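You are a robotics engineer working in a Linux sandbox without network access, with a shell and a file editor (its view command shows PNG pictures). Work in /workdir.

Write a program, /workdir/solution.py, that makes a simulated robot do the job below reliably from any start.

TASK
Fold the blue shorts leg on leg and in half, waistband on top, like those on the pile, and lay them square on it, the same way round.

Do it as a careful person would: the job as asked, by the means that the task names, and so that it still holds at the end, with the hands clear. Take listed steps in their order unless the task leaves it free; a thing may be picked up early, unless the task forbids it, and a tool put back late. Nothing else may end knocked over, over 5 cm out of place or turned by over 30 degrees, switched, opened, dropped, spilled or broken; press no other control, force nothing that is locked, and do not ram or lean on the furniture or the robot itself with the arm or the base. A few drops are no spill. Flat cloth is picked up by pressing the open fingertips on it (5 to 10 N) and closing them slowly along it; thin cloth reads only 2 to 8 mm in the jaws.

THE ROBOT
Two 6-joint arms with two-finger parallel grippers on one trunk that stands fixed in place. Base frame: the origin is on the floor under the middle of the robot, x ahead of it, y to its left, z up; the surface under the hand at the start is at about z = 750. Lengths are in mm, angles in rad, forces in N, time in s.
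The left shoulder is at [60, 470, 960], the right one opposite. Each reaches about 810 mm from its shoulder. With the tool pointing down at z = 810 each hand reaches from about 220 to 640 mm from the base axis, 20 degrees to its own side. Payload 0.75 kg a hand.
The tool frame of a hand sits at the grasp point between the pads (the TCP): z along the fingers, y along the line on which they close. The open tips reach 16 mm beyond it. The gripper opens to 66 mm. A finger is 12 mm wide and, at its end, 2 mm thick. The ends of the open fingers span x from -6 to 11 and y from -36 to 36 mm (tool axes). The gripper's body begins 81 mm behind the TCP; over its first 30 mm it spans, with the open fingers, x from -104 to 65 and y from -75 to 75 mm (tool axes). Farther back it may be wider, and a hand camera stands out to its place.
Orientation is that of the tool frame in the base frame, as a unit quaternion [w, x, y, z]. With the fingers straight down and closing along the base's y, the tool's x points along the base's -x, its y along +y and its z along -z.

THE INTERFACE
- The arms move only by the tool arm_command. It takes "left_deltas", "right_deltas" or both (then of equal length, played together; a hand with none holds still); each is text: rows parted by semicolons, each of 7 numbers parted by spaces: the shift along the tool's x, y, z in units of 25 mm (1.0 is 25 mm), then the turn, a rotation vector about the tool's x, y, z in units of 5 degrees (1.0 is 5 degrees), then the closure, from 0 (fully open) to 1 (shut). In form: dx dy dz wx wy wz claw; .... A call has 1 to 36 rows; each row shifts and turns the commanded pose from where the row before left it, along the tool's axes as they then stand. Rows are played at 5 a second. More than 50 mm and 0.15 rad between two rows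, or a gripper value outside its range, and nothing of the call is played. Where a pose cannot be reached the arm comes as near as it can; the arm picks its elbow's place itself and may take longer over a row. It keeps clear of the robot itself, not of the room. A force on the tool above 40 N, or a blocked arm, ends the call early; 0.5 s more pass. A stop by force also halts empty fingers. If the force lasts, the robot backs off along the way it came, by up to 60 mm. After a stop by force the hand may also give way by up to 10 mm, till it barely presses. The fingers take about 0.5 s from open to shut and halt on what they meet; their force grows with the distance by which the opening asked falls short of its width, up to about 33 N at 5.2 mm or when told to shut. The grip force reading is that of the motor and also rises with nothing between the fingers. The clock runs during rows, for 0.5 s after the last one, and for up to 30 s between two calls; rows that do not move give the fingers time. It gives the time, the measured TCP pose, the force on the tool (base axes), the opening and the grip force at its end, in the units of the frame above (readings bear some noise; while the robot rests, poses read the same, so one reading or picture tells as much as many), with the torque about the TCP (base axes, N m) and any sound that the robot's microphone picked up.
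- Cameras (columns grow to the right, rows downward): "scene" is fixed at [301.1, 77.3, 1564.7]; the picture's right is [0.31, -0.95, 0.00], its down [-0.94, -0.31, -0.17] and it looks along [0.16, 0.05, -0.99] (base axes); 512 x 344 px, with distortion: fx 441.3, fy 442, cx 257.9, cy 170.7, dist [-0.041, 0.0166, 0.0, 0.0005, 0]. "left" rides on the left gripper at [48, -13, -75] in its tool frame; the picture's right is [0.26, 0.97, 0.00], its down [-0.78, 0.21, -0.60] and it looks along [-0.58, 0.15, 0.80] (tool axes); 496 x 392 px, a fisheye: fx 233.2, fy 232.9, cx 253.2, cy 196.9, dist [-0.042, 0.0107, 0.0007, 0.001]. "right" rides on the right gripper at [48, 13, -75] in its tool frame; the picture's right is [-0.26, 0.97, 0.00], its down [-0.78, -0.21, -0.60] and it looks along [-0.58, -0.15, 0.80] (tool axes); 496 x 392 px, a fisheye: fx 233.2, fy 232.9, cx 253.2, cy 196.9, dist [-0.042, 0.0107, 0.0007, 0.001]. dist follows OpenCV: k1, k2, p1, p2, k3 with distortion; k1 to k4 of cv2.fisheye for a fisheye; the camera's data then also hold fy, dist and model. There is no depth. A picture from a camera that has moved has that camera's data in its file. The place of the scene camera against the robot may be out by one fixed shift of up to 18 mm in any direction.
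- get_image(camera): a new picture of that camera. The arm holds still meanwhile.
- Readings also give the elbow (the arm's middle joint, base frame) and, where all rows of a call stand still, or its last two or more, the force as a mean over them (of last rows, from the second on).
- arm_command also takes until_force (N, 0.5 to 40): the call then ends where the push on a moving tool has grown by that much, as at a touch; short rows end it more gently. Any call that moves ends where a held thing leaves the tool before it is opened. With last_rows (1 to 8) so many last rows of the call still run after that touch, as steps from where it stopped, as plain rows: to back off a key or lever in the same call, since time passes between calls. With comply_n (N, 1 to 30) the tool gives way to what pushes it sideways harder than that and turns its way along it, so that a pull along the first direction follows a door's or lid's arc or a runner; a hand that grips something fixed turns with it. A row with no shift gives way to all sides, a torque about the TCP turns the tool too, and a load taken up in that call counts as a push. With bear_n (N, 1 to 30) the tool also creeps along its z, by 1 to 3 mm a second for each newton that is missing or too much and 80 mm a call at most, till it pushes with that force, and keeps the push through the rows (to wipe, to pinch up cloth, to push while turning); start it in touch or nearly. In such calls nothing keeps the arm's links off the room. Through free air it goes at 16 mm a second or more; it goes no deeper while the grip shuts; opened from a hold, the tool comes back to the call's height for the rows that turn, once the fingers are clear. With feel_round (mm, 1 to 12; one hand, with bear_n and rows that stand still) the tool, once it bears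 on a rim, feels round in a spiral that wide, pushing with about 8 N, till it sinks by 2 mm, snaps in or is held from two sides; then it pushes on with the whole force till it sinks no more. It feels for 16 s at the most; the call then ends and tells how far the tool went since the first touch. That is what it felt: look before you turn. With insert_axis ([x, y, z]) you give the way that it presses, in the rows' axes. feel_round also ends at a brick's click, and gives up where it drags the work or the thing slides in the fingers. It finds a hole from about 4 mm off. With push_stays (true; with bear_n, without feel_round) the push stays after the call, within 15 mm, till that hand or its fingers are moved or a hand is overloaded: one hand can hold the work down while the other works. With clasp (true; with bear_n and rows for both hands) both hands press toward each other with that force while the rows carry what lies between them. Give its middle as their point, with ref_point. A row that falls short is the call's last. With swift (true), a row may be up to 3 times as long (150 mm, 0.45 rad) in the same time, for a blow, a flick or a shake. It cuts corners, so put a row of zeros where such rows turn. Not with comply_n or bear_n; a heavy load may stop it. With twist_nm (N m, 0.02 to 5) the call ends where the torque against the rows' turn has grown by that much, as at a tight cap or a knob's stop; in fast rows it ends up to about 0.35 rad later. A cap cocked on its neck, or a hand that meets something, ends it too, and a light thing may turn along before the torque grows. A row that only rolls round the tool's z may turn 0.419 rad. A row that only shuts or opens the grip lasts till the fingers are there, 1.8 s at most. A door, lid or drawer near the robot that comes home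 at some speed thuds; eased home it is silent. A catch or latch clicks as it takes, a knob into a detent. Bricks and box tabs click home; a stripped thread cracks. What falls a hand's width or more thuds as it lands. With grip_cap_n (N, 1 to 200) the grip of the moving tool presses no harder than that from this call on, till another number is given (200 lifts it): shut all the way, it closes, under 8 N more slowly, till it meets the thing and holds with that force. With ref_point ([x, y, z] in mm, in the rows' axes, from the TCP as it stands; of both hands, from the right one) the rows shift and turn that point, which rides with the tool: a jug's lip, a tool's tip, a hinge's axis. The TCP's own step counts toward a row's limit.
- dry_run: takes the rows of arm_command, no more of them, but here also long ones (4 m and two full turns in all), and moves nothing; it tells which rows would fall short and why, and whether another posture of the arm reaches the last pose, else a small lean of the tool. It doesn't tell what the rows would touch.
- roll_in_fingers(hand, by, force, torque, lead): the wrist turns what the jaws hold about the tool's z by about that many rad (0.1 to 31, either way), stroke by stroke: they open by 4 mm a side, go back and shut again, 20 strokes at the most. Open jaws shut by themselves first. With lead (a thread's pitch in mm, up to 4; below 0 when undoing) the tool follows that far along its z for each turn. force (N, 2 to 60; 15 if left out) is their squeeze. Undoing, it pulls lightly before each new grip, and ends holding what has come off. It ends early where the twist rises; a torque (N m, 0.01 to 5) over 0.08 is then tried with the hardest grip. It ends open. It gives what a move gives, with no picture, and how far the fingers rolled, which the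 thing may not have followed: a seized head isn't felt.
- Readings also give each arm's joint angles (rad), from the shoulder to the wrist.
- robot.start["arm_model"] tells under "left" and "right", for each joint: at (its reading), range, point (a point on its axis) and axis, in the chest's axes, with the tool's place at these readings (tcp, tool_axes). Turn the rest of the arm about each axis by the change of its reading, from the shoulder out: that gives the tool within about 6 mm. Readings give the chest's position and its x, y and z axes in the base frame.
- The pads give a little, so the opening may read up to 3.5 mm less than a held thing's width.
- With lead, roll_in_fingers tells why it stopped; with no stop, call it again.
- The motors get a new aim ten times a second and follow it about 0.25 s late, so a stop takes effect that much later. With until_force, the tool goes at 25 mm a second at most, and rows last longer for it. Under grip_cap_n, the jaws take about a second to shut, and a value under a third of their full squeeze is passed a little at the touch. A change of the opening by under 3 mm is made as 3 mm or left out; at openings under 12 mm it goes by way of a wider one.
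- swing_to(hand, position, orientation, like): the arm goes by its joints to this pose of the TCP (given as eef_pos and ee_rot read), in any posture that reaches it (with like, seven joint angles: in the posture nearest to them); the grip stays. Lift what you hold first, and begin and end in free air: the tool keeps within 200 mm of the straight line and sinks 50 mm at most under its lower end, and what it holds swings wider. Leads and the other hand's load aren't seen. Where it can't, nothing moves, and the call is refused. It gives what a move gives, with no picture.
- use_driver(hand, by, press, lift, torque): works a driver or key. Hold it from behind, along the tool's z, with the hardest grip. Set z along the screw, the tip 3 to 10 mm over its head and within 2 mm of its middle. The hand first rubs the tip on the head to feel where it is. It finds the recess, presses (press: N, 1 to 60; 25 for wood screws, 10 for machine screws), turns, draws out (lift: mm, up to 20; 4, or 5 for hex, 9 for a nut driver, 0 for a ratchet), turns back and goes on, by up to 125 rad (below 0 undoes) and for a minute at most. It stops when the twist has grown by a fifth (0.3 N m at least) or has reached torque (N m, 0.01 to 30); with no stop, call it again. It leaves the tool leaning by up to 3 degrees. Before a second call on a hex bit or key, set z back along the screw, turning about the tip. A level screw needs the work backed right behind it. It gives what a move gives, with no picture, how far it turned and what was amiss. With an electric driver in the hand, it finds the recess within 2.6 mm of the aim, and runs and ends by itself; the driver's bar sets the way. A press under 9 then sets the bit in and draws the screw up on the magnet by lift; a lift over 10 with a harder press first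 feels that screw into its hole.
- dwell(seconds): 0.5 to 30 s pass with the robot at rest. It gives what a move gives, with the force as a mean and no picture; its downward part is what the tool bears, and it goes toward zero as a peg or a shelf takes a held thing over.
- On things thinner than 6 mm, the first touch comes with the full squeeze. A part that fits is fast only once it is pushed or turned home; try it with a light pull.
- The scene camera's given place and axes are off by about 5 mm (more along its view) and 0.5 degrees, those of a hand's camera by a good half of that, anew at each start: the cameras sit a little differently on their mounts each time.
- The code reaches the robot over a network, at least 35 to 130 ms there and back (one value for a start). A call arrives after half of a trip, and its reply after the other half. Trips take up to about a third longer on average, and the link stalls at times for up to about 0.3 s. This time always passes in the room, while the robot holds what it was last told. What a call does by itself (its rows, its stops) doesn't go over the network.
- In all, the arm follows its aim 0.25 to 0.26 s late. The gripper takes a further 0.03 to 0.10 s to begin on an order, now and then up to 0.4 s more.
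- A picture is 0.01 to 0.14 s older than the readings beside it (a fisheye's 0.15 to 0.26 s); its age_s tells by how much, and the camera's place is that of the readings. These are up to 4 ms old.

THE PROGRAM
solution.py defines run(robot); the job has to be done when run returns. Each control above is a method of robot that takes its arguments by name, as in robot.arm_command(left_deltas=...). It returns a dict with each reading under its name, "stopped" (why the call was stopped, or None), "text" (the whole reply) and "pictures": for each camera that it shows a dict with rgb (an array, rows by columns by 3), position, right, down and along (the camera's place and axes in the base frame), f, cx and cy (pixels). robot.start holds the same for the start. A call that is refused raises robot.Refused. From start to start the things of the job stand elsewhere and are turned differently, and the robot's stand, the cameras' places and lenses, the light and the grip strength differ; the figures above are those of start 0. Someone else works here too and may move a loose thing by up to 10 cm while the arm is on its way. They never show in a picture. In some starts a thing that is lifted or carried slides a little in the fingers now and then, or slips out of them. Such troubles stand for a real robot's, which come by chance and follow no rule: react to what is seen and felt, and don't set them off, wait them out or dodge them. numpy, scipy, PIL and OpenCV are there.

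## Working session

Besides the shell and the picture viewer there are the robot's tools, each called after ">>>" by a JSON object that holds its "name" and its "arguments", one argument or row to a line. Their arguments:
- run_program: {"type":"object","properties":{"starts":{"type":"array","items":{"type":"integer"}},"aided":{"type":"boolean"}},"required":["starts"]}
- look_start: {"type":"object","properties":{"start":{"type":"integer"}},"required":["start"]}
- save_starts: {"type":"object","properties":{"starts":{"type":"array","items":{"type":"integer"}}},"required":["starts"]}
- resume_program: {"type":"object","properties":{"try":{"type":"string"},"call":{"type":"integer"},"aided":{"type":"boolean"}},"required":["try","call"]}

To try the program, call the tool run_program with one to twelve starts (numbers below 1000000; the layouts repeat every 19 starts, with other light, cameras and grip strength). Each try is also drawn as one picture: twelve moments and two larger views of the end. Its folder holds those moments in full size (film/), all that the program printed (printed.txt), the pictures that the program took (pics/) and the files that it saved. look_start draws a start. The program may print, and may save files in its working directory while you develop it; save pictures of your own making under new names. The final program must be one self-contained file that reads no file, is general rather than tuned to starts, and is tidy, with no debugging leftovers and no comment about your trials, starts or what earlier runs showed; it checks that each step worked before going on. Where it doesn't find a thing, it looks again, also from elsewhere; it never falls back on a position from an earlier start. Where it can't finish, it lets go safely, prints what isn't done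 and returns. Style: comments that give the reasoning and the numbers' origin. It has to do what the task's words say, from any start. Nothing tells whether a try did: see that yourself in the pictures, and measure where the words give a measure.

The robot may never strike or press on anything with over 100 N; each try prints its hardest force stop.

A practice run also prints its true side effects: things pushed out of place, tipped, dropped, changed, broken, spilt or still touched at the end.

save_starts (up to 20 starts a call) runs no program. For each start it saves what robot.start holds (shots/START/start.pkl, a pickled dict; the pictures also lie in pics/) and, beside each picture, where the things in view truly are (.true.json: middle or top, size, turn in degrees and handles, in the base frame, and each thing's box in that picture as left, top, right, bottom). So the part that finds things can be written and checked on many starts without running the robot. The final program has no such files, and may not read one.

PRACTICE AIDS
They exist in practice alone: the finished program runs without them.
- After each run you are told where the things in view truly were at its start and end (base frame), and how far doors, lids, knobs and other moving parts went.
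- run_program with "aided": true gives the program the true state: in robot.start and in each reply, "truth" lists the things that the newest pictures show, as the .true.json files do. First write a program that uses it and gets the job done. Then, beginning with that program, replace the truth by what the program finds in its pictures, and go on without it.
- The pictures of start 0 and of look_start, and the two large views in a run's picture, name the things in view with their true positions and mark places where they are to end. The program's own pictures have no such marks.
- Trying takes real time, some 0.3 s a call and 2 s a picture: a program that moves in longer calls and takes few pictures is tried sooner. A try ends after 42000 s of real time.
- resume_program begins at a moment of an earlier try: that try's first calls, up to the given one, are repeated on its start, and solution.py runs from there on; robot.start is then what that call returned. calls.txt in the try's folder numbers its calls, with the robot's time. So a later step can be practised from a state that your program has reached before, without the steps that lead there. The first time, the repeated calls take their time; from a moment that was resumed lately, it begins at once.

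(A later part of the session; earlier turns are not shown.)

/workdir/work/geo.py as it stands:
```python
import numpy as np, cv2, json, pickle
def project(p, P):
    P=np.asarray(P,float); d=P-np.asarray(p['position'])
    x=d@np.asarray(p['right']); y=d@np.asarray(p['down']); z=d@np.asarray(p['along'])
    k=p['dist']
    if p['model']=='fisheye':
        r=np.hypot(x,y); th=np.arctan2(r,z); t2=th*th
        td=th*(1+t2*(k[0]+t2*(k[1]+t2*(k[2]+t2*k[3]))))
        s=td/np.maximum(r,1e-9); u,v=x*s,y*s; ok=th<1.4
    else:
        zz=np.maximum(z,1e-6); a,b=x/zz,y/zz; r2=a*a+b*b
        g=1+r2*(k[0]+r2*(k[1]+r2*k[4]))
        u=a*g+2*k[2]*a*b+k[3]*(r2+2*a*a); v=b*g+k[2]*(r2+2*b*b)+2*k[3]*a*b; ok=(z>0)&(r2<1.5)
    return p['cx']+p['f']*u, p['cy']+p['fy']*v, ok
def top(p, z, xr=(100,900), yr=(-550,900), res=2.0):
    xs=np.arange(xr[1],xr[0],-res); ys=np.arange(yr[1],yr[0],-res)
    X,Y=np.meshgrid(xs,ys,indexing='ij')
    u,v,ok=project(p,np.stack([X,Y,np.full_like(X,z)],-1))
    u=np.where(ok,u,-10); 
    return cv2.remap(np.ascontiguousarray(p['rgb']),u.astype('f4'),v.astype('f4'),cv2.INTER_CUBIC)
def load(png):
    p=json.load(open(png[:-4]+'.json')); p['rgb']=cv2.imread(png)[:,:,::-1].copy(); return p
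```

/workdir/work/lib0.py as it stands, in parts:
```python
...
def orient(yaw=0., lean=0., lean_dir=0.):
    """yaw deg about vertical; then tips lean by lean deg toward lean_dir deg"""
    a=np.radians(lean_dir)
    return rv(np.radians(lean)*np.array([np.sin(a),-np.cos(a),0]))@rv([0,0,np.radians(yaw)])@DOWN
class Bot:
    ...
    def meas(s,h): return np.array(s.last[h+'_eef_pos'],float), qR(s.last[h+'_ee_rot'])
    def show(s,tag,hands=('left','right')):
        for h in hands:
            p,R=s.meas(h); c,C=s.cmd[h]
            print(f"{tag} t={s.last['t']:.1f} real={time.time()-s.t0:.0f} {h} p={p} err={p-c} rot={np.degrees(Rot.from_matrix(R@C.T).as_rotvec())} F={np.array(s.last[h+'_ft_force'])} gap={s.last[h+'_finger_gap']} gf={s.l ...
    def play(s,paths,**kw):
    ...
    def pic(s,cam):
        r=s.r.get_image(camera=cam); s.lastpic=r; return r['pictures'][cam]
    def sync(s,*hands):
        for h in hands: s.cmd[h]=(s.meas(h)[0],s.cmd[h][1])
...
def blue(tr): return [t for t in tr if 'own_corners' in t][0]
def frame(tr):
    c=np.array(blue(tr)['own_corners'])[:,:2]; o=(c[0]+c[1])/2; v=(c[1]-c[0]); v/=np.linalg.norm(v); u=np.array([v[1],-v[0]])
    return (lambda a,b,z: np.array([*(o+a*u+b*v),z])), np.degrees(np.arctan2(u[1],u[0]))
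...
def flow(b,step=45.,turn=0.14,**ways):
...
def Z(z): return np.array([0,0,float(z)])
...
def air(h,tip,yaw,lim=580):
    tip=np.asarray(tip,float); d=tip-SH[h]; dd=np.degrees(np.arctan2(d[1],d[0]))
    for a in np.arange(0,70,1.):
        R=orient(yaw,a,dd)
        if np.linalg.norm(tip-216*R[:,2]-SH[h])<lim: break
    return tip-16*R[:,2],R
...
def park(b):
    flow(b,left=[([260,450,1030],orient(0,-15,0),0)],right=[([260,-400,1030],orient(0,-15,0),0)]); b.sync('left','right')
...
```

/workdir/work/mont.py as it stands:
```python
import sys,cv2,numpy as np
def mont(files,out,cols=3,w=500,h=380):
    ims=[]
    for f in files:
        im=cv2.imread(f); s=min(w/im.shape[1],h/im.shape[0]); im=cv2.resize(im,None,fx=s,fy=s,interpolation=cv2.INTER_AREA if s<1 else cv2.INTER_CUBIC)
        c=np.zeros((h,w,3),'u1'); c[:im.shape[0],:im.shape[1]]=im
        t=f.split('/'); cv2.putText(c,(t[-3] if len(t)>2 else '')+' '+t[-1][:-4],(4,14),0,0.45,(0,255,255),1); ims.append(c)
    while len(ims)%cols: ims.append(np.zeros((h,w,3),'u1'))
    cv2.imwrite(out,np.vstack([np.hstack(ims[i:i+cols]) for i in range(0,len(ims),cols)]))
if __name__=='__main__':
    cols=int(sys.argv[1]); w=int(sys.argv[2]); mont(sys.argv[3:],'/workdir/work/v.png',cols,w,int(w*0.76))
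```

View /workdir/work/v.png

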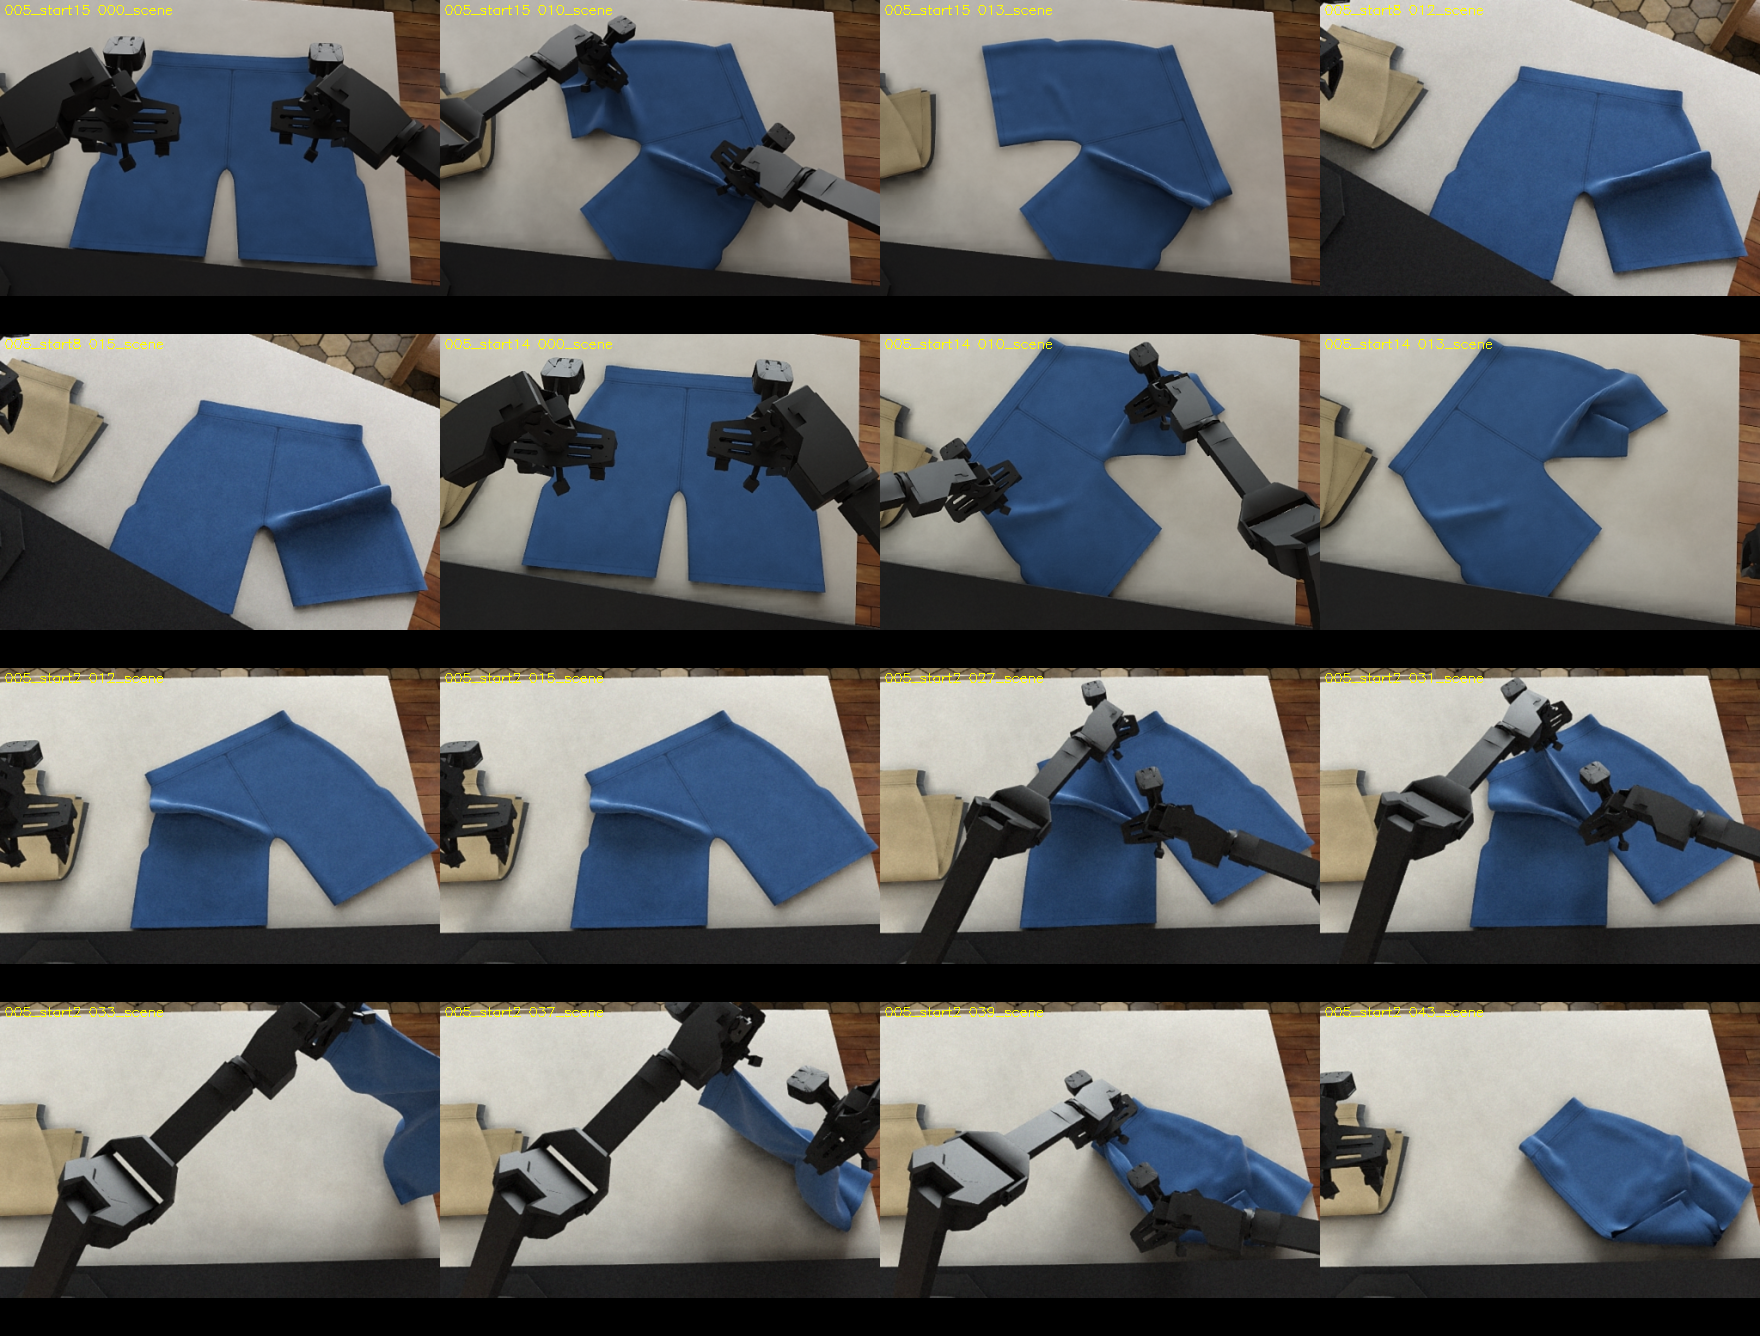

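```bash
cd /workdir; ls runs/005_start9/pics | grep png | tr '\n' ' '; python3 work/mont.py 3 500 runs/005_start9/pics/00[4-9]*.png runs/005_start9/pics/01[0-9]*.png
```

```text
000_left.png 000_right.png 000_scene.png 003_left.png 004_right.png 011_scene.png 012_right.png 013_left.png 015_scene.png 017_scene.png 018_right.png 019_left.png 021_scene.png 023_scene.png 026_scene.png 027_right.png 028_left.png 
```

View /workdir/work/v.png

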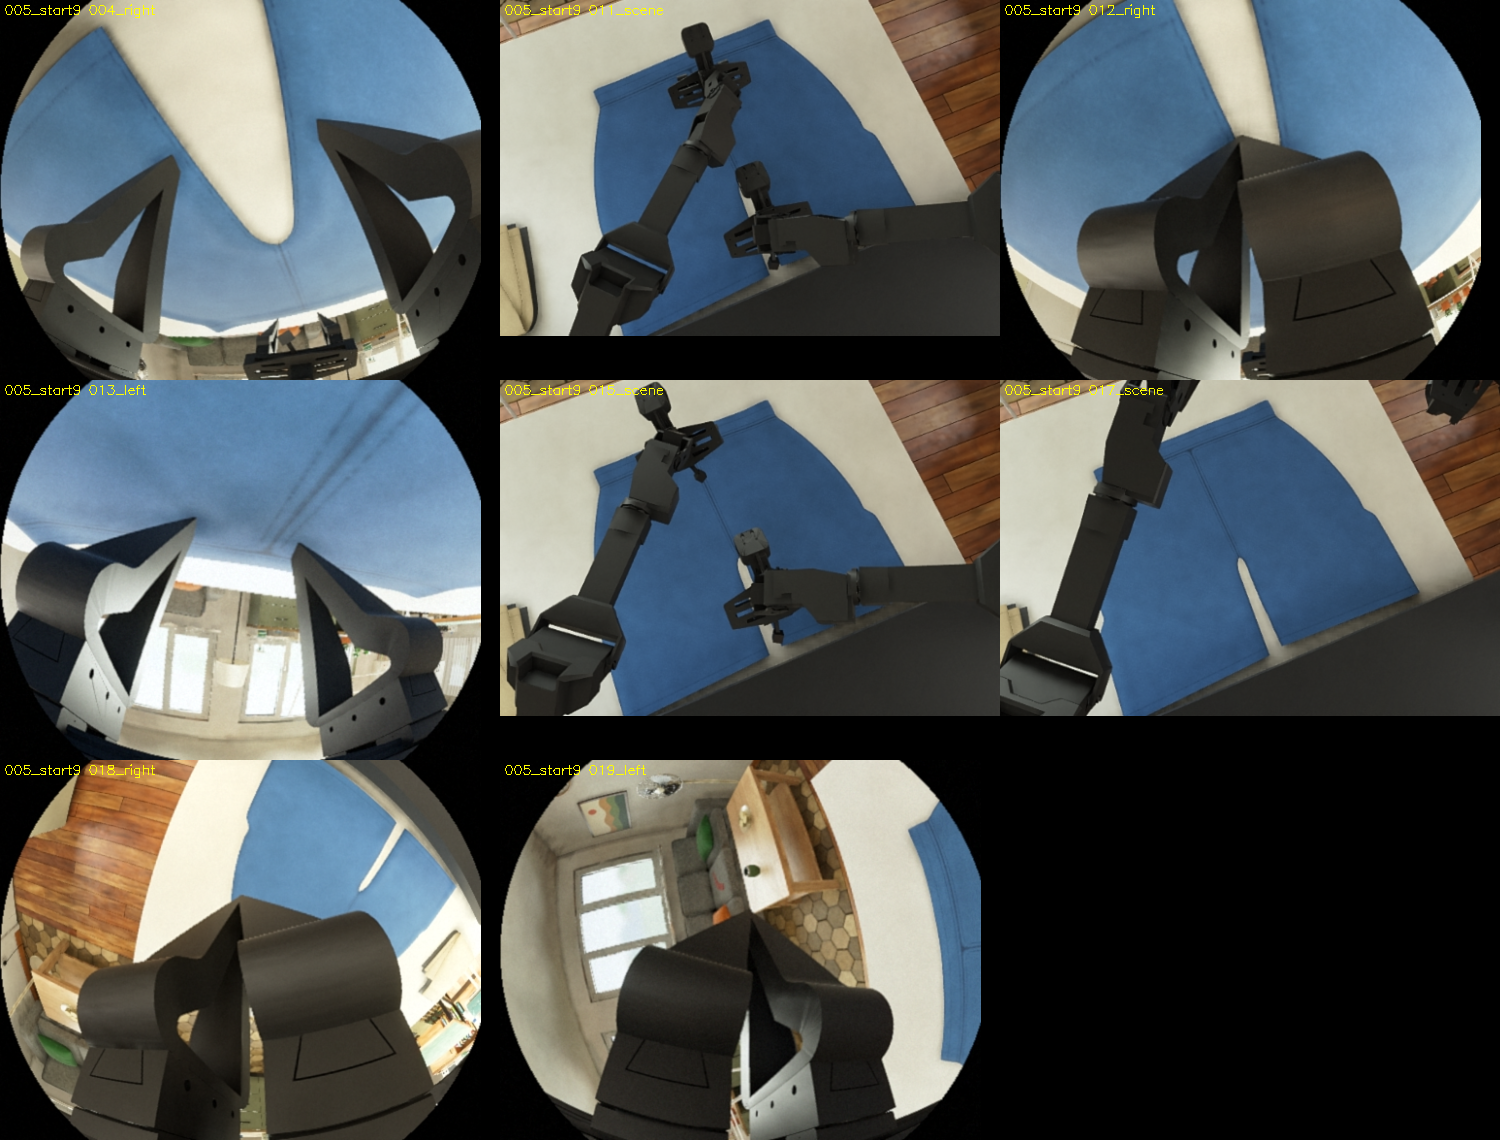

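```bash
cd /workdir/work; cat > tv.py <<'EOF'
import sys
from geo import *
def grid(im,xr,yr,res):
    for x in range(-1000,1000,100):
        if xr[0]<x<xr[1]: r=int((xr[1]-x)/res); cv2.line(im,(0,r),(8,r),(255,255,0)); cv2.putText(im,str(x),(10,r+4),0,0.35,(255,0,0))
    for y in range(-1000,1000,100):
        if yr[0]<y<yr[1]: c=int((yr[1]-y)/res); cv2.line(im,(c,0),(c,8),(255,255,0)); cv2.putText(im,str(y),(c-10,20),0,0.35,(255,0,0))
    return im
if __name__=='__main__':
    cols=int(sys.argv[1]); res=float(sys.argv[2]); x0,x1,y0,y1,z=map(float,sys.argv[3].split(','))
    ims=[]
    for f in sys.argv[4:]:
        im=grid(top(load(f),z,(x0,x1),(y0,y1),res),(x0,x1),(y0,y1),res); t=f.split('/'); cv2.putText(im,t[-3]+' '+t[-1][:-4],(30,im.shape[0]-6),0,0.45,(255,255,0)); ims.append(im)
    while len(ims)%cols: ims.append(ims[0]*0)
    cv2.imwrite('/workdir/work/v.png',np.vstack([np.hstack(ims[i:i+cols]) for i in range(0,len(ims),cols)])[:,:,::-1])
EOF
python3 tv.py 2 1.1 130,780,-400,450,754 ../runs/005_start9/pics/026_scene.png ../runs/005_start2/pics/043_scene.png ../runs/005_start15/pics/013_scene.png ../runs/005_start2/pics/015_scene.png
```

```text
(no output)
```

View /workdir/work/v.png

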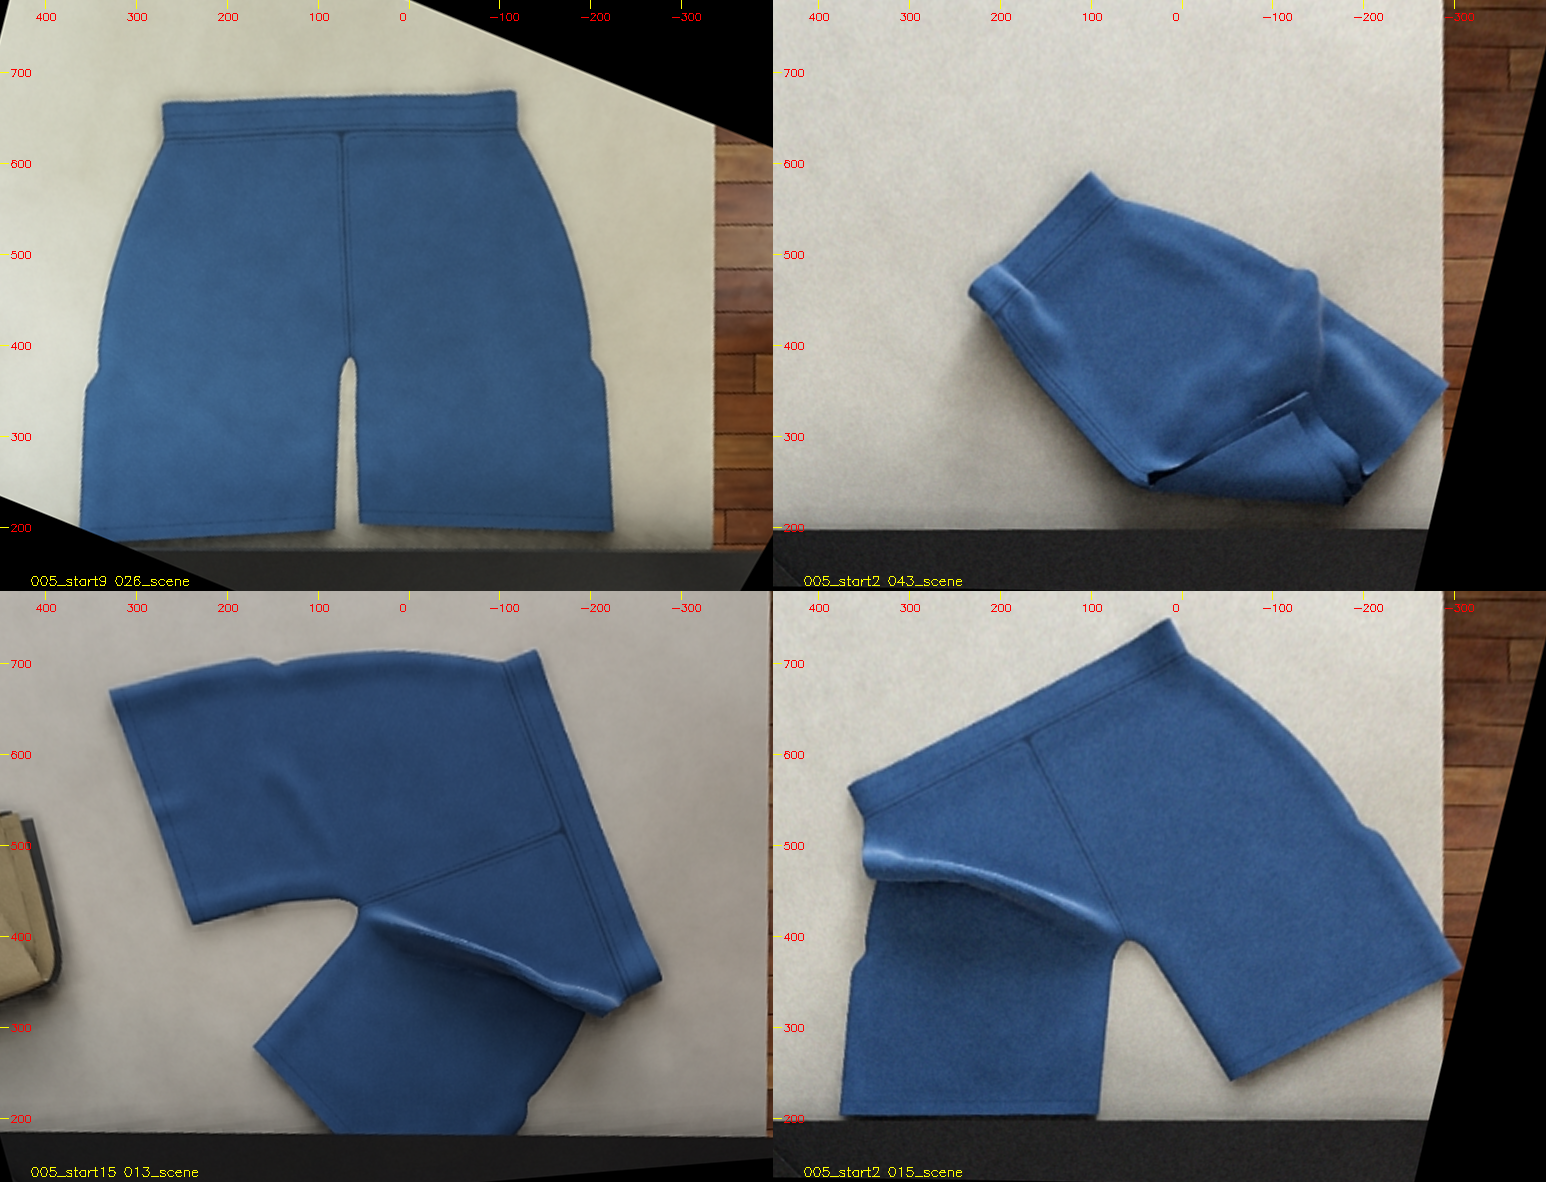

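```bash
cd /workdir; cat > work/e4.py <<'EOF'
def run(robot):
    b=Bot(robot); tr=robot.start['truth']; G,yaw=frame(tr); rec=[]
    rng=np.random.default_rng(1)
    def shot(h,tag=''):
        p=b.pic(h); rec.append((h,tag,p,{k:v for k,v in b.last.items() if k not in('pictures','text','truth')},b.cmd[h]))
    park(b); sc=b.pic('scene'); shot('left'); shot('right')
    def safe(h,s):
        return (np.array([280,s*420,1000.]),orient(0,0,0))
    for h,s in (('left',1),('right',-1)):
        c=blue(tr)['centre'][1]
        for k in range(26):
            x=rng.uniform(260,620); y=s*rng.uniform(-60,380); z=rng.choice([800,830,900,1000,1050]); yw=rng.uniform(-50,50)
            if np.hypot(x-60,y-s*470)>700: y=s*(470-np.sqrt(700**2-(x-60)**2))
            p,R=air(h,[x,y,z],yw)
            flow(b,**{h:[(p,R)]}); robot.dwell(seconds=0.5); b.last=robot.get_image(camera='scene') if False else b.last
            r=robot.get_image(camera=h); rec.append((h,'air',r['pictures'][h],{k:v for k,v in r.items() if k not in('pictures','text','truth')} , b.cmd[h], {k:v for k,v in b.last.items() if k not in('pictures','text','truth')}))
        # touch tests
        tip=G(90,s*170,753)
        for tilt in (-4,0,4):
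            R=orient(0,tilt,90); p=tip-16*R[:,2]
            flow(b,**{h:[(p+Z(60),R),(p+Z(12),R),(p+Z(12),R)]}); shot(h,f'over{tilt}'); print(h,tilt,'free torque',b.last[h+'_ft_torque'],b.last[h+'_ft_force'])
            b.play({h:[(*b.cmd[h],0)]*8},bear_n=9); b.show('bear',[h]); print('    torque',b.last[h+'_ft_torque']); shot(h,f'touch{tilt}')
            if tilt==4:
                b.play({h:[(*b.cmd[h],0)]*10},bear_n=9,comply_n=1); b.show('comply',[h]); print('    torque',b.last[h+'_ft_torque']); shot(h,'comply')
            b.cmd[h]=(b.meas(h)[0]-Z(6),b.cmd[h][1])
            flow(b,**{h:[(b.cmd[h][0]+Z(50),None)]}); b.sync(h)
        flow(b,**{h:[safe(h,s)]})
    pickle.dump(dict(rec=rec,scene=sc,truth=tr,model=robot.start['arm_model']),open('cal.pkl','wb'))
EOF
cat work/lib0.py work/e4.py > solution.py
```

```text
(no output)
```

>>> {"name": "run_program", "arguments": {
  "starts": [2,3,8,14],
  "aided": true
}}

```text
start 2: the program ran to its end; ended at 200 s after 196 calls; force stops 0; side effects: none; picture: runs/006_start2/film.png
truly, at the start (base frame, mm): blue shorts middle [462.0, 64.0, 753.0], its own corners (two of the hem, then the upper outer ends) [[215.0, -246.0, 756.0], [233.0, 388.0, 756.0], [709.0, 256.0, 757.0], [698.0, -137.0, 760.0]], the middle of its top edge [704.0, 57.0, 753.0], 100% lying open; folded beige shorts middle [424.0, 645.0, 774.0], turned -88.0 degrees; folded grey shorts middle [417.0, 631.0, 758.0], turned -91.0 degrees
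truly, at the end (base frame, mm): blue shorts middle [462.0, 64.0, 752.0], its own corners (two of the hem, then the upper outer ends) [[215.0, -246.0, 752.0], [233.0, 387.0, 753.0], [709.0, 256.0, 755.0], [698.0, -139.0, 759.0]], the middle of its top edge [703.0, 57.0, 752.0], 100% lying open; folded beige shorts middle [424.0, 645.0, 774.0], turned -88.0 degrees; folded grey shorts middle [417.0, 631.0, 758.0], turned -91.0 degrees
left -4 free torque [0.1, 0.09, 0.03] [-0.6, -0.1, 3.2]
bear t=86.8 real=253 left p=[322.3 241.1 771.1] err=[ 3.5  1.6 -9.9] rot=[ 0.2 -0.9 -0.1] F=[-0.4 -1.2  8.5] gap=65.9 gf=0.2 stop=None
    torque [0.31, 0.0, 0.05]
left 0 free torque [0.03, 0.11, -0.04] [2.2, -0.9, 3.0]
bear t=91.3 real=300 left p=[326.9 236.7 768.9] err=[  8.1  -1.7 -12.1] rot=[-0.1 -0.9 -0.2] F=[-3.9  3.2 22.5] gap=65.9 gf=0.1 stop=None
    torque [0.53, 0.39, 0.01]
left 4 free torque [0.07, 0.14, -0.05] [0.2, 0.1, 2.3]
bear t=96.0 real=348 left p=[326.5 231.1 770.9] err=[  7.7  -6.2 -10.1] rot=[-0.3 -1.  -0.2] F=[-3.1  3.4 18.3] gap=65.3 gf=0.0 stop=None
    torque [-0.45, 0.25, -0.11]
comply t=98.6 real=414 left p=[326.6 231.1 770.4] err=[  7.8  -6.2 -10.6] rot=[-1.4 -1.  -0. ] F=[-1.   0.6 11.9] gap=65.3 gf=0.0 stop=None
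    torque [-0.5, -0.03, -0.05]
right -4 free torque [-0.1, 0.05, 0.05] [0.6, 1.6, 3.0]
bear t=184.6 real=705 right p=[308.4 -96.5 772.6] err=[-0.7  3.9 -8.4] rot=[ 1.7 -1.   0.6] F=[-2.  -2.6 14.1] gap=65.3 gf=0.1 stop=None
    torque [0.26, 0.24, 0.08]
right 0 free torque [-0.11, 0.0, -0.05] [0.3, 1.5, 2.3]
bear t=189.2 real=757 right p=[311.3 -95.4 771. ] err=[  2.2   6.1 -10. ] rot=[ 1.3 -0.9  0.3] F=[-2.  -2.8 11.5] gap=65.5 gf=0.1 stop=None
    torque [0.16, 0.18, 0.05]
right 4 free torque [-0.1, 0.0, -0.05] [-1.0, -0.6, 2.7]
bear t=193.8 real=813 right p=[312.9 -95.7 771.6] err=[ 3.8  6.9 -9.4] rot=[ 0.6 -0.5 -0. ] F=[-3.9 -7.4 15.9] gap=65.9 gf=0.0 stop=None
    torque [-0.77, 0.22, -0.08]
comply t=196.4 real=879 right p=[312.5 -95.2 770.7] err=[  3.4   7.4 -10.3] rot=[-0.9 -0.5  0.2] F=[-5.5 -7.5 10.5] gap=65.9 gf=0.1 stop=None
    torque [-0.05, 0.04, 0.01]

start 3: the program ran to its end; ended at 215 s after 196 calls; force stops 0; side effects: none; picture: runs/006_start3/film.png
truly, at the start (base frame, mm): blue shorts middle [498.0, 135.0, 753.0], its own corners (two of the hem, then the upper outer ends) [[277.0, -194.0, 756.0], [244.0, 439.0, 756.0], [729.0, 346.0, 757.0], [749.0, -47.0, 760.0]], the middle of its top edge [739.0, 147.0, 753.0], 100% lying open; folded beige shorts middle [504.0, 669.0, 774.0], turned -72.0 degrees; folded grey shorts middle [497.0, 667.0, 758.0], turned -74.0 degrees
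truly, at the end (base frame, mm): blue shorts middle [498.0, 135.0, 752.0], its own corners (two of the hem, then the upper outer ends) [[277.0, -194.0, 752.0], [243.0, 438.0, 753.0], [729.0, 346.0, 755.0], [749.0, -48.0, 759.0]], the middle of its top edge [739.0, 147.0, 752.0], 100% lying open; folded beige shorts middle [504.0, 669.0, 774.0], turned -72.0 degrees; folded grey shorts middle [497.0, 667.0, 758.0], turned -74.0 degrees
left -4 free torque [0.07, 0.07, 0.01] [1.8, -1.5, 3.2]
bear t=93.4 real=270 left p=[343.8 299.1 770.3] err=[  2.3   1.  -10.7] rot=[-0.1 -0.7  0.1] F=[-2.3 -0.2 13.2] gap=66.0 gf=0.0 stop=None
    torque [0.5, -0.05, 0.14]
left 0 free torque [0.03, 0.1, -0.05] [2.1, 0.2, 3.1]
bear t=98.4 real=319 left p=[350.1 295.4 767.9] err=[  8.6  -1.6 -13.1] rot=[-0.5 -0.7  0.2] F=[-2.   2.2 23.8] gap=66.0 gf=0.1 stop=None
    torque [0.87, 0.4, 0.14]
left 4 free torque [-0.01, 0.11, -0.03] [-0.4, 1.9, 2.9]
bear t=103.4 real=376 left p=[348.5 290.7 768.5] err=[  7.   -5.1 -12.5] rot=[-0.3 -1.1 -0. ] F=[-3.   2.3 19.8] gap=65.5 gf=0.1 stop=None
    torque [-0.54, 0.24, -0.12]
comply t=106.3 real=445 left p=[348.4 290.5 767.8] err=[  6.9  -5.3 -13.2] rot=[-2.1 -0.7  0.2] F=[0.7 0.3 7.6] gap=65.6 gf=0.0 stop=None
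    torque [-0.17, -0.05, 0.04]
right -4 free torque [-0.09, 0.14, 0.09] [-1.7, -3.4, 3.9]
bear t=198.8 real=751 right p=[361.  -40.1 768. ] err=[  1.8   1.4 -13. ] rot=[ 1.3 -0.6  0.4] F=[-3.  -5.5 11.1] gap=65.6 gf=0.1 stop=None
    torque [0.18, 0.21, 0.12]
right 0 free torque [-0.1, 0.05, -0.07] [0.1, 2.5, 3.7]
bear t=203.8 real=809 right p=[360.8 -35.3 769.6] err=[  1.6   7.3 -11.4] rot=[ 0.6 -0.3  0.2] F=[-0.8  0.6  2.7] gap=66.0 gf=0.0 stop=None
    torque [-0.17, 0.02, -0.08]
right 4 free torque [-0.14, 0.03, -0.06] [0.9, 3.0, 3.0]
bear t=208.8 real=851 right p=[366.3 -37.9 770.7] err=[  7.1   5.8 -10.3] rot=[ 0.4 -0.1 -0.2] F=[-3.3 -2.8  4.4] gap=66.0 gf=0.0 stop=None
    torque [-0.18, 0.02, -0.07]
comply t=211.6 real=914 right p=[367.8 -36.  769.5] err=[  8.6   7.7 -11.5] rot=[-0.2 -0.5  0.1] F=[-5.9 -8.4 10.9] gap=66.0 gf=0.1 stop=None
    torque [-0.28, 0.08, -0.03]

start 8: the program ran to its end; ended at 209 s after 196 calls; force stops 0; side effects: none; picture: runs/006_start8/film.png
truly, at the start (base frame, mm): blue shorts middle [431.0, 17.0, 753.0], its own corners (two of the hem, then the upper outer ends) [[192.0, -299.0, 756.0], [194.0, 335.0, 756.0], [673.0, 215.0, 756.0], [671.0, -179.0, 760.0]], the middle of its top edge [673.0, 16.0, 753.0], 100% lying open
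truly, at the end (base frame, mm): blue shorts middle [431.0, 17.0, 752.0], its own corners (two of the hem, then the upper outer ends) [[191.0, -299.0, 752.0], [193.0, 333.0, 753.0], [673.0, 215.0, 755.0], [671.0, -180.0, 759.0]], the middle of its top edge [672.0, 16.0, 752.0], 100% lying open; folded beige shorts middle [365.0, 584.0, 774.0], turned -82.0 degrees; folded grey shorts middle [361.0, 575.0, 758.0], turned -85.0 degrees
left -4 free torque [0.1, 0.07, 0.04] [0.7, -1.5, 2.7]
bear t=91.0 real=279 left p=[287.8 187.2 770.9] err=[  4.3  -1.6 -10.1] rot=[-0.1 -0.7  0.4] F=[-2.9  1.7 12.1] gap=66.0 gf=0.1 stop=None
    torque [0.44, -0.04, 0.1]
left 0 free torque [0.07, 0.09, -0.06] [0.7, -0.4, 3.5]
bear t=95.8 real=327 left p=[288.8 182.1 768.9] err=[  5.3  -5.6 -12.1] rot=[-0.5 -0.5  0. ] F=[-1.7  4.3 21.6] gap=66.0 gf=0.0 stop=None
    torque [0.85, 0.33, 0.03]
left 4 free torque [0.1, 0.02, -0.11] [-2.1, 2.5, 2.3]
bear t=100.6 real=380 left p=[289.1 178.9 769.4] err=[  5.6  -7.7 -11.6] rot=[-0.8 -0.7 -0.3] F=[-2.4  2.8 16.7] gap=65.3 gf=0.1 stop=None
    torque [-0.4, 0.2, -0.07]
comply t=103.4 real=452 left p=[289.2 179.  768.7] err=[  5.7  -7.6 -12.3] rot=[-1.9 -0.9 -0.1] F=[ 1.6 -1.  10.7] gap=65.4 gf=0.1 stop=None
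    torque [-0.27, 0.11, -0.03]
right -4 free torque [-0.01, 0.03, 0.05] [-2.4, -3.3, 2.0]
bear t=192.8 real=764 right p=[ 286.2 -149.3  767.8] err=[  3.7   1.9 -13.2] rot=[ 1.5 -1.   0.2] F=[-1.  -2.  15.1] gap=65.3 gf=0.1 stop=None
    torque [0.33, 0.16, 0.06]
right 0 free torque [-0.11, 0.04, -0.04] [1.5, 1.1, 3.2]
bear t=197.6 real=828 right p=[ 284.  -145.1  767.1] err=[  1.5   7.2 -13.9] rot=[ 0.8 -0.6  0.2] F=[-3.7 -3.9 19.9] gap=66.0 gf=0.0 stop=None
    torque [-0.85, 0.31, -0.17]
right 4 free torque [-0.09, 0.03, -0.01] [1.5, 2.2, 4.3]
bear t=202.4 real=880 right p=[ 287.  -145.1  769.6] err=[  4.5   8.3 -11.4] rot=[ 0.7 -0.7 -0.1] F=[-3.8 -5.4 19.6] gap=66.0 gf=0.0 stop=None
    torque [-0.89, 0.26, -0.03]
comply t=205.2 real=932 right p=[ 287.2 -145.5  768.5] err=[  4.7   7.9 -12.5] rot=[-1.  -0.6 -0. ] F=[-3.6 -5.6  8.9] gap=65.8 gf=0.0 stop=None
    torque [-0.18, 0.03, -0.01]

start 14: the program ran to its end; ended at 204 s after 196 calls; force stops 0; side effects: none; picture: runs/006_start14/film.png
truly, at the start (base frame, mm): blue shorts middle [449.0, -97.0, 753.0], its own corners (two of the hem, then the upper outer ends) [[230.0, -428.0, 756.0], [193.0, 205.0, 756.0], [678.0, 115.0, 757.0], [701.0, -277.0, 760.0]], the middle of its top edge [690.0, -83.0, 753.0], 100% lying open
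truly, at the end (base frame, mm): blue shorts middle [449.0, -97.0, 752.0], its own corners (two of the hem, then the upper outer ends) [[230.0, -428.0, 752.0], [192.0, 204.0, 753.0], [678.0, 116.0, 755.0], [701.0, -278.0, 759.0]], the middle of its top edge [690.0, -83.0, 753.0], 100% lying open; folded beige shorts middle [396.0, 483.0, 774.0], turned -101.0 degrees; folded grey shorts middle [391.0, 480.0, 758.0], turned -103.0 degrees
truly, parts that move: iron heat dial turns from 0 (shut) to 270 (open) degrees: 0 at the start, 0 to 0 on the way, 0 at the end
left -4 free torque [0.09, 0.01, 0.07] [1.0, -0.8, 3.8]
bear t=88.5 real=263 left p=[292.2  56.7 770.3] err=[  0.8  -7.9 -10.7] rot=[-0.8 -0.6  0.1] F=[-3.9  9.1 16. ] gap=66.1 gf=0.0 stop=None
    torque [0.53, 0.03, 0.16]
left 0 free torque [0.09, 0.08, -0.11] [1.4, -0.2, 3.4]
bear t=93.3 real=311 left p=[295.8  59.2 768.5] err=[  4.4  -4.3 -12.5] rot=[-0.9 -0.5 -0.1] F=[0.1 1.3 8.6] gap=66.1 gf=0.1 stop=None
    torque [0.35, 0.15, -0.04]
left 4 free torque [0.04, 0.08, -0.1] [-3.4, 7.7, 2.3]
bear t=98.0 real=351 left p=[295.   54.1 769.1] err=[  3.6  -8.2 -11.9] rot=[-0.8 -0.3 -0.2] F=[ 0.7 -0.2  4.7] gap=65.8 gf=0.1 stop=None
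    torque [0.02, 0.09, -0.05]
comply t=100.7 real=428 left p=[296.   51.6 767.8] err=[  4.6 -10.7 -13.2] rot=[-1.7 -0.7 -0.1] F=[ 2.3 -2.5 11.1] gap=65.5 gf=0.1 stop=None
    torque [-0.22, 0.05, 0.03]
right -4 free torque [-0.03, 0.05, 0.04] [1.2, -1.4, 2.4]
bear t=188.7 real=731 right p=[ 315.9 -275.2  769.1] err=[  4.6  -0.4 -11.9] rot=[ 0.9 -1.3  0.3] F=[-1.2 -2.2 15.4] gap=65.5 gf=0.2 stop=None
    torque [0.69, 0.11, 0.11]
right 0 free torque [-0.08, 0.03, -0.01] [0.5, 2.3, 3.4]
bear t=193.4 real=793 right p=[ 317.3 -269.9  769. ] err=[  6.    6.1 -12. ] rot=[ 0.6 -0.9  0.2] F=[-3.4 -1.2 22.5] gap=66.1 gf=0.0 stop=None
    torque [-0.81, 0.23, -0.13]
right 4 free torque [-0.06, 0.05, -0.06] [1.8, 1.0, 3.3]
bear t=198.2 real=849 right p=[ 319.5 -269.7  770.8] err=[  8.2   7.4 -10.2] rot=[ 0.6 -0.9  0.1] F=[-2.7 -1.7 15.6] gap=66.1 gf=0.1 stop=None
    torque [-0.55, 0.0, -0.11]
comply t=200.8 real=912 right p=[ 319.2 -270.8  770.3] err=[  7.9   6.3 -10.7] rot=[-1.3 -1.2  0.3] F=[-4.  -3.1 10.3] gap=65.5 gf=0.0 stop=None
    torque [-0.18, -0.01, 0.01]
```

```bash
cd /workdir; ls runs/006_start2 | head; cat > work/tmpl.py <<'EOF'
from geo import *
import pickle
from scipy.optimize import least_squares
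from scipy.spatial.transform import Rotation as Rot
np.set_printoptions(precision=1,suppress=True,linewidth=200)
def blueness(rgb):
    f=rgb.astype('f4'); return (f[...,2]-f[...,0])/(f[...,2]+f[...,0]+20)
for s in (2,3,8,14):
    d=pickle.load(open(f'../runs/006_start{s}/cal.pkl','rb')); t=[t for t in d['truth'] if 'own_corners' in t][0]
    c=np.array(t['own_corners'])[:,:2]; o=(c[0]+c[1])/2; v=(c[1]-c[0]); v/=np.linalg.norm(v); u=np.array([v[1],-v[0]])
    us=np.arange(-30,520,1.); vs=np.arange(-350,351,1.); U,V=np.meshgrid(us,vs,indexing='ij')
    P=np.dstack([o[0]+U*u[0]+V*v[0],o[1]+U*u[1]+V*v[1],0*U+754])
    a,b,ok=project(d['scene'],P); im=cv2.remap(d['scene']['rgb'],a.astype('f4'),b.astype('f4'),cv2.INTER_LINEAR)
    f=im.astype('f4'); r=f[...,0]; bl=blueness(im)>0.2
    lo=np.median(r[bl]); hi=np.median(r[(~bl)&(cv2.dilate(bl.astype('u1'),np.ones((21,21)))>0)])
    m=(r<(lo+hi)/2)&(blueness(im)>0.08)
    print(s,'corners',((c-o)@np.array([u,v]).T).round())
    for vv in (-200,-100,0,100,200): print('  v',vv,us[np.flatnonzero(np.diff(m[:,vv+350].astype(int)))])
    print('  ',[(uu,list(vs[np.flatnonzero(np.diff(m[uu+30].astype(int)))].astype(int).tolist())) for uu in (20,100,160,180,190,200,210,240,280,320,360,400,430,445,470)])
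EOF
cd work; python3 tmpl.py
```

```text
cal.pkl
calls.txt
film
film.png
pics
printed.txt
solution.py
2 corners [[  -0. -317.]
 [   0.  317.]
 [ 480.  199.]
 [ 480. -194.]]
  v -200 [ 12. 443.]
  v -100 [ 12. 497.]
  v 0 [196. 495.]
  v 100 [ 11. 496.]
  v 200 [ 10. 500.]
   [(20, [-313, -26, 41, 327]), (100, [-305, -18, 33, 320]), (160, [-299, -12, 27, 314]), (180, [-296, -8, 24, 312]), (190, [-293, -5, 20, 307]), (200, [-284, 3, 12, 299]), (210, [-280, 295]), (240, [-278, 293]), (280, [-270, 285]), (320, [-258, 273]), (360, [-243, 257]), (400, [-224, 239]), (430, [-208, 224]), (445, [-200, 215]), (470, [-191, 208])]
3 corners [[   0. -317.]
 [  -0.  317.]
 [ 480.  199.]
 [ 479. -195.]]
  v -200 [  6. 496.]
  v -100 [  6. 490.]
  v 0 [195. 490.]
  v 100 [  6. 490.]
  v 200 [  6. 443.]
   [(20, [-324, -37, 30, 316]), (100, [-317, -29, 22, 308]), (160, [-311, -23, 16, 302]), (180, [-307, -18, 11, 298]), (190, [-300, -13, 5, 291]), (200, [-294, 285]), (210, [-293, 284]), (240, [-290, 281]), (280, [-281, 272]), (320, [-269, 259]), (360, [-253, 243]), (400, [-234, 224]), (430, [-218, 208]), (445, [-209, 199]), (470, [-204, 196])]
8 corners [[   0. -317.]
 [  -0.  317.]
 [ 479.  199.]
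 [ 479. -195.]]
  v -200 [ 55. 448.]
  v -100 [  9. 494.]
  v 0 [198. 492.]
  v 100 [  8. 492.]
  v 200 [  8. 495.]
   [(20, [-133, -31, 35, 320]), (100, [-286, -23, 27, 312]), (160, [-304, -16, 21, 306]), (180, [-301, -12, 18, 303]), (190, [-297, -8, 13, 298]), (200, [-289, 1, 3, 290]), (210, [-285, 289]), (240, [-283, 286]), (280, [-274, 278]), (320, [-262, 266]), (360, [-246, 250]), (400, [-227, 231]), (430, [-211, 216]), (445, [-202, 207]), (470, [-195, 203])]
14 corners [[  -0. -317.]
 [   0.  317.]
 [ 479.  199.]
 [ 479. -194.]]
  v -200 [ -4. 422.]
  v -100 [ -5. 474.]
  v 0 [181. 471.]
  v 100 [ -7. 472.]
  v 200 [ -8. 474.]
   [(20, [-314, -30, 32, 316]), (100, [-306, -22, 25, 309]), (160, [-299, -13, 18, 303]), (180, [-288, -2, 7, 290]), (190, [-282, 287]), (200, [-282, 287]), (210, [-281, 286]), (240, [-276, 281]), (280, [-266, 272]), (320, [-251, 258]), (360, [-234, 241]), (400, [-214, 221]), (430, [-196, 204]), (445, [-192, 203]), (470, [-190, 203])]
```

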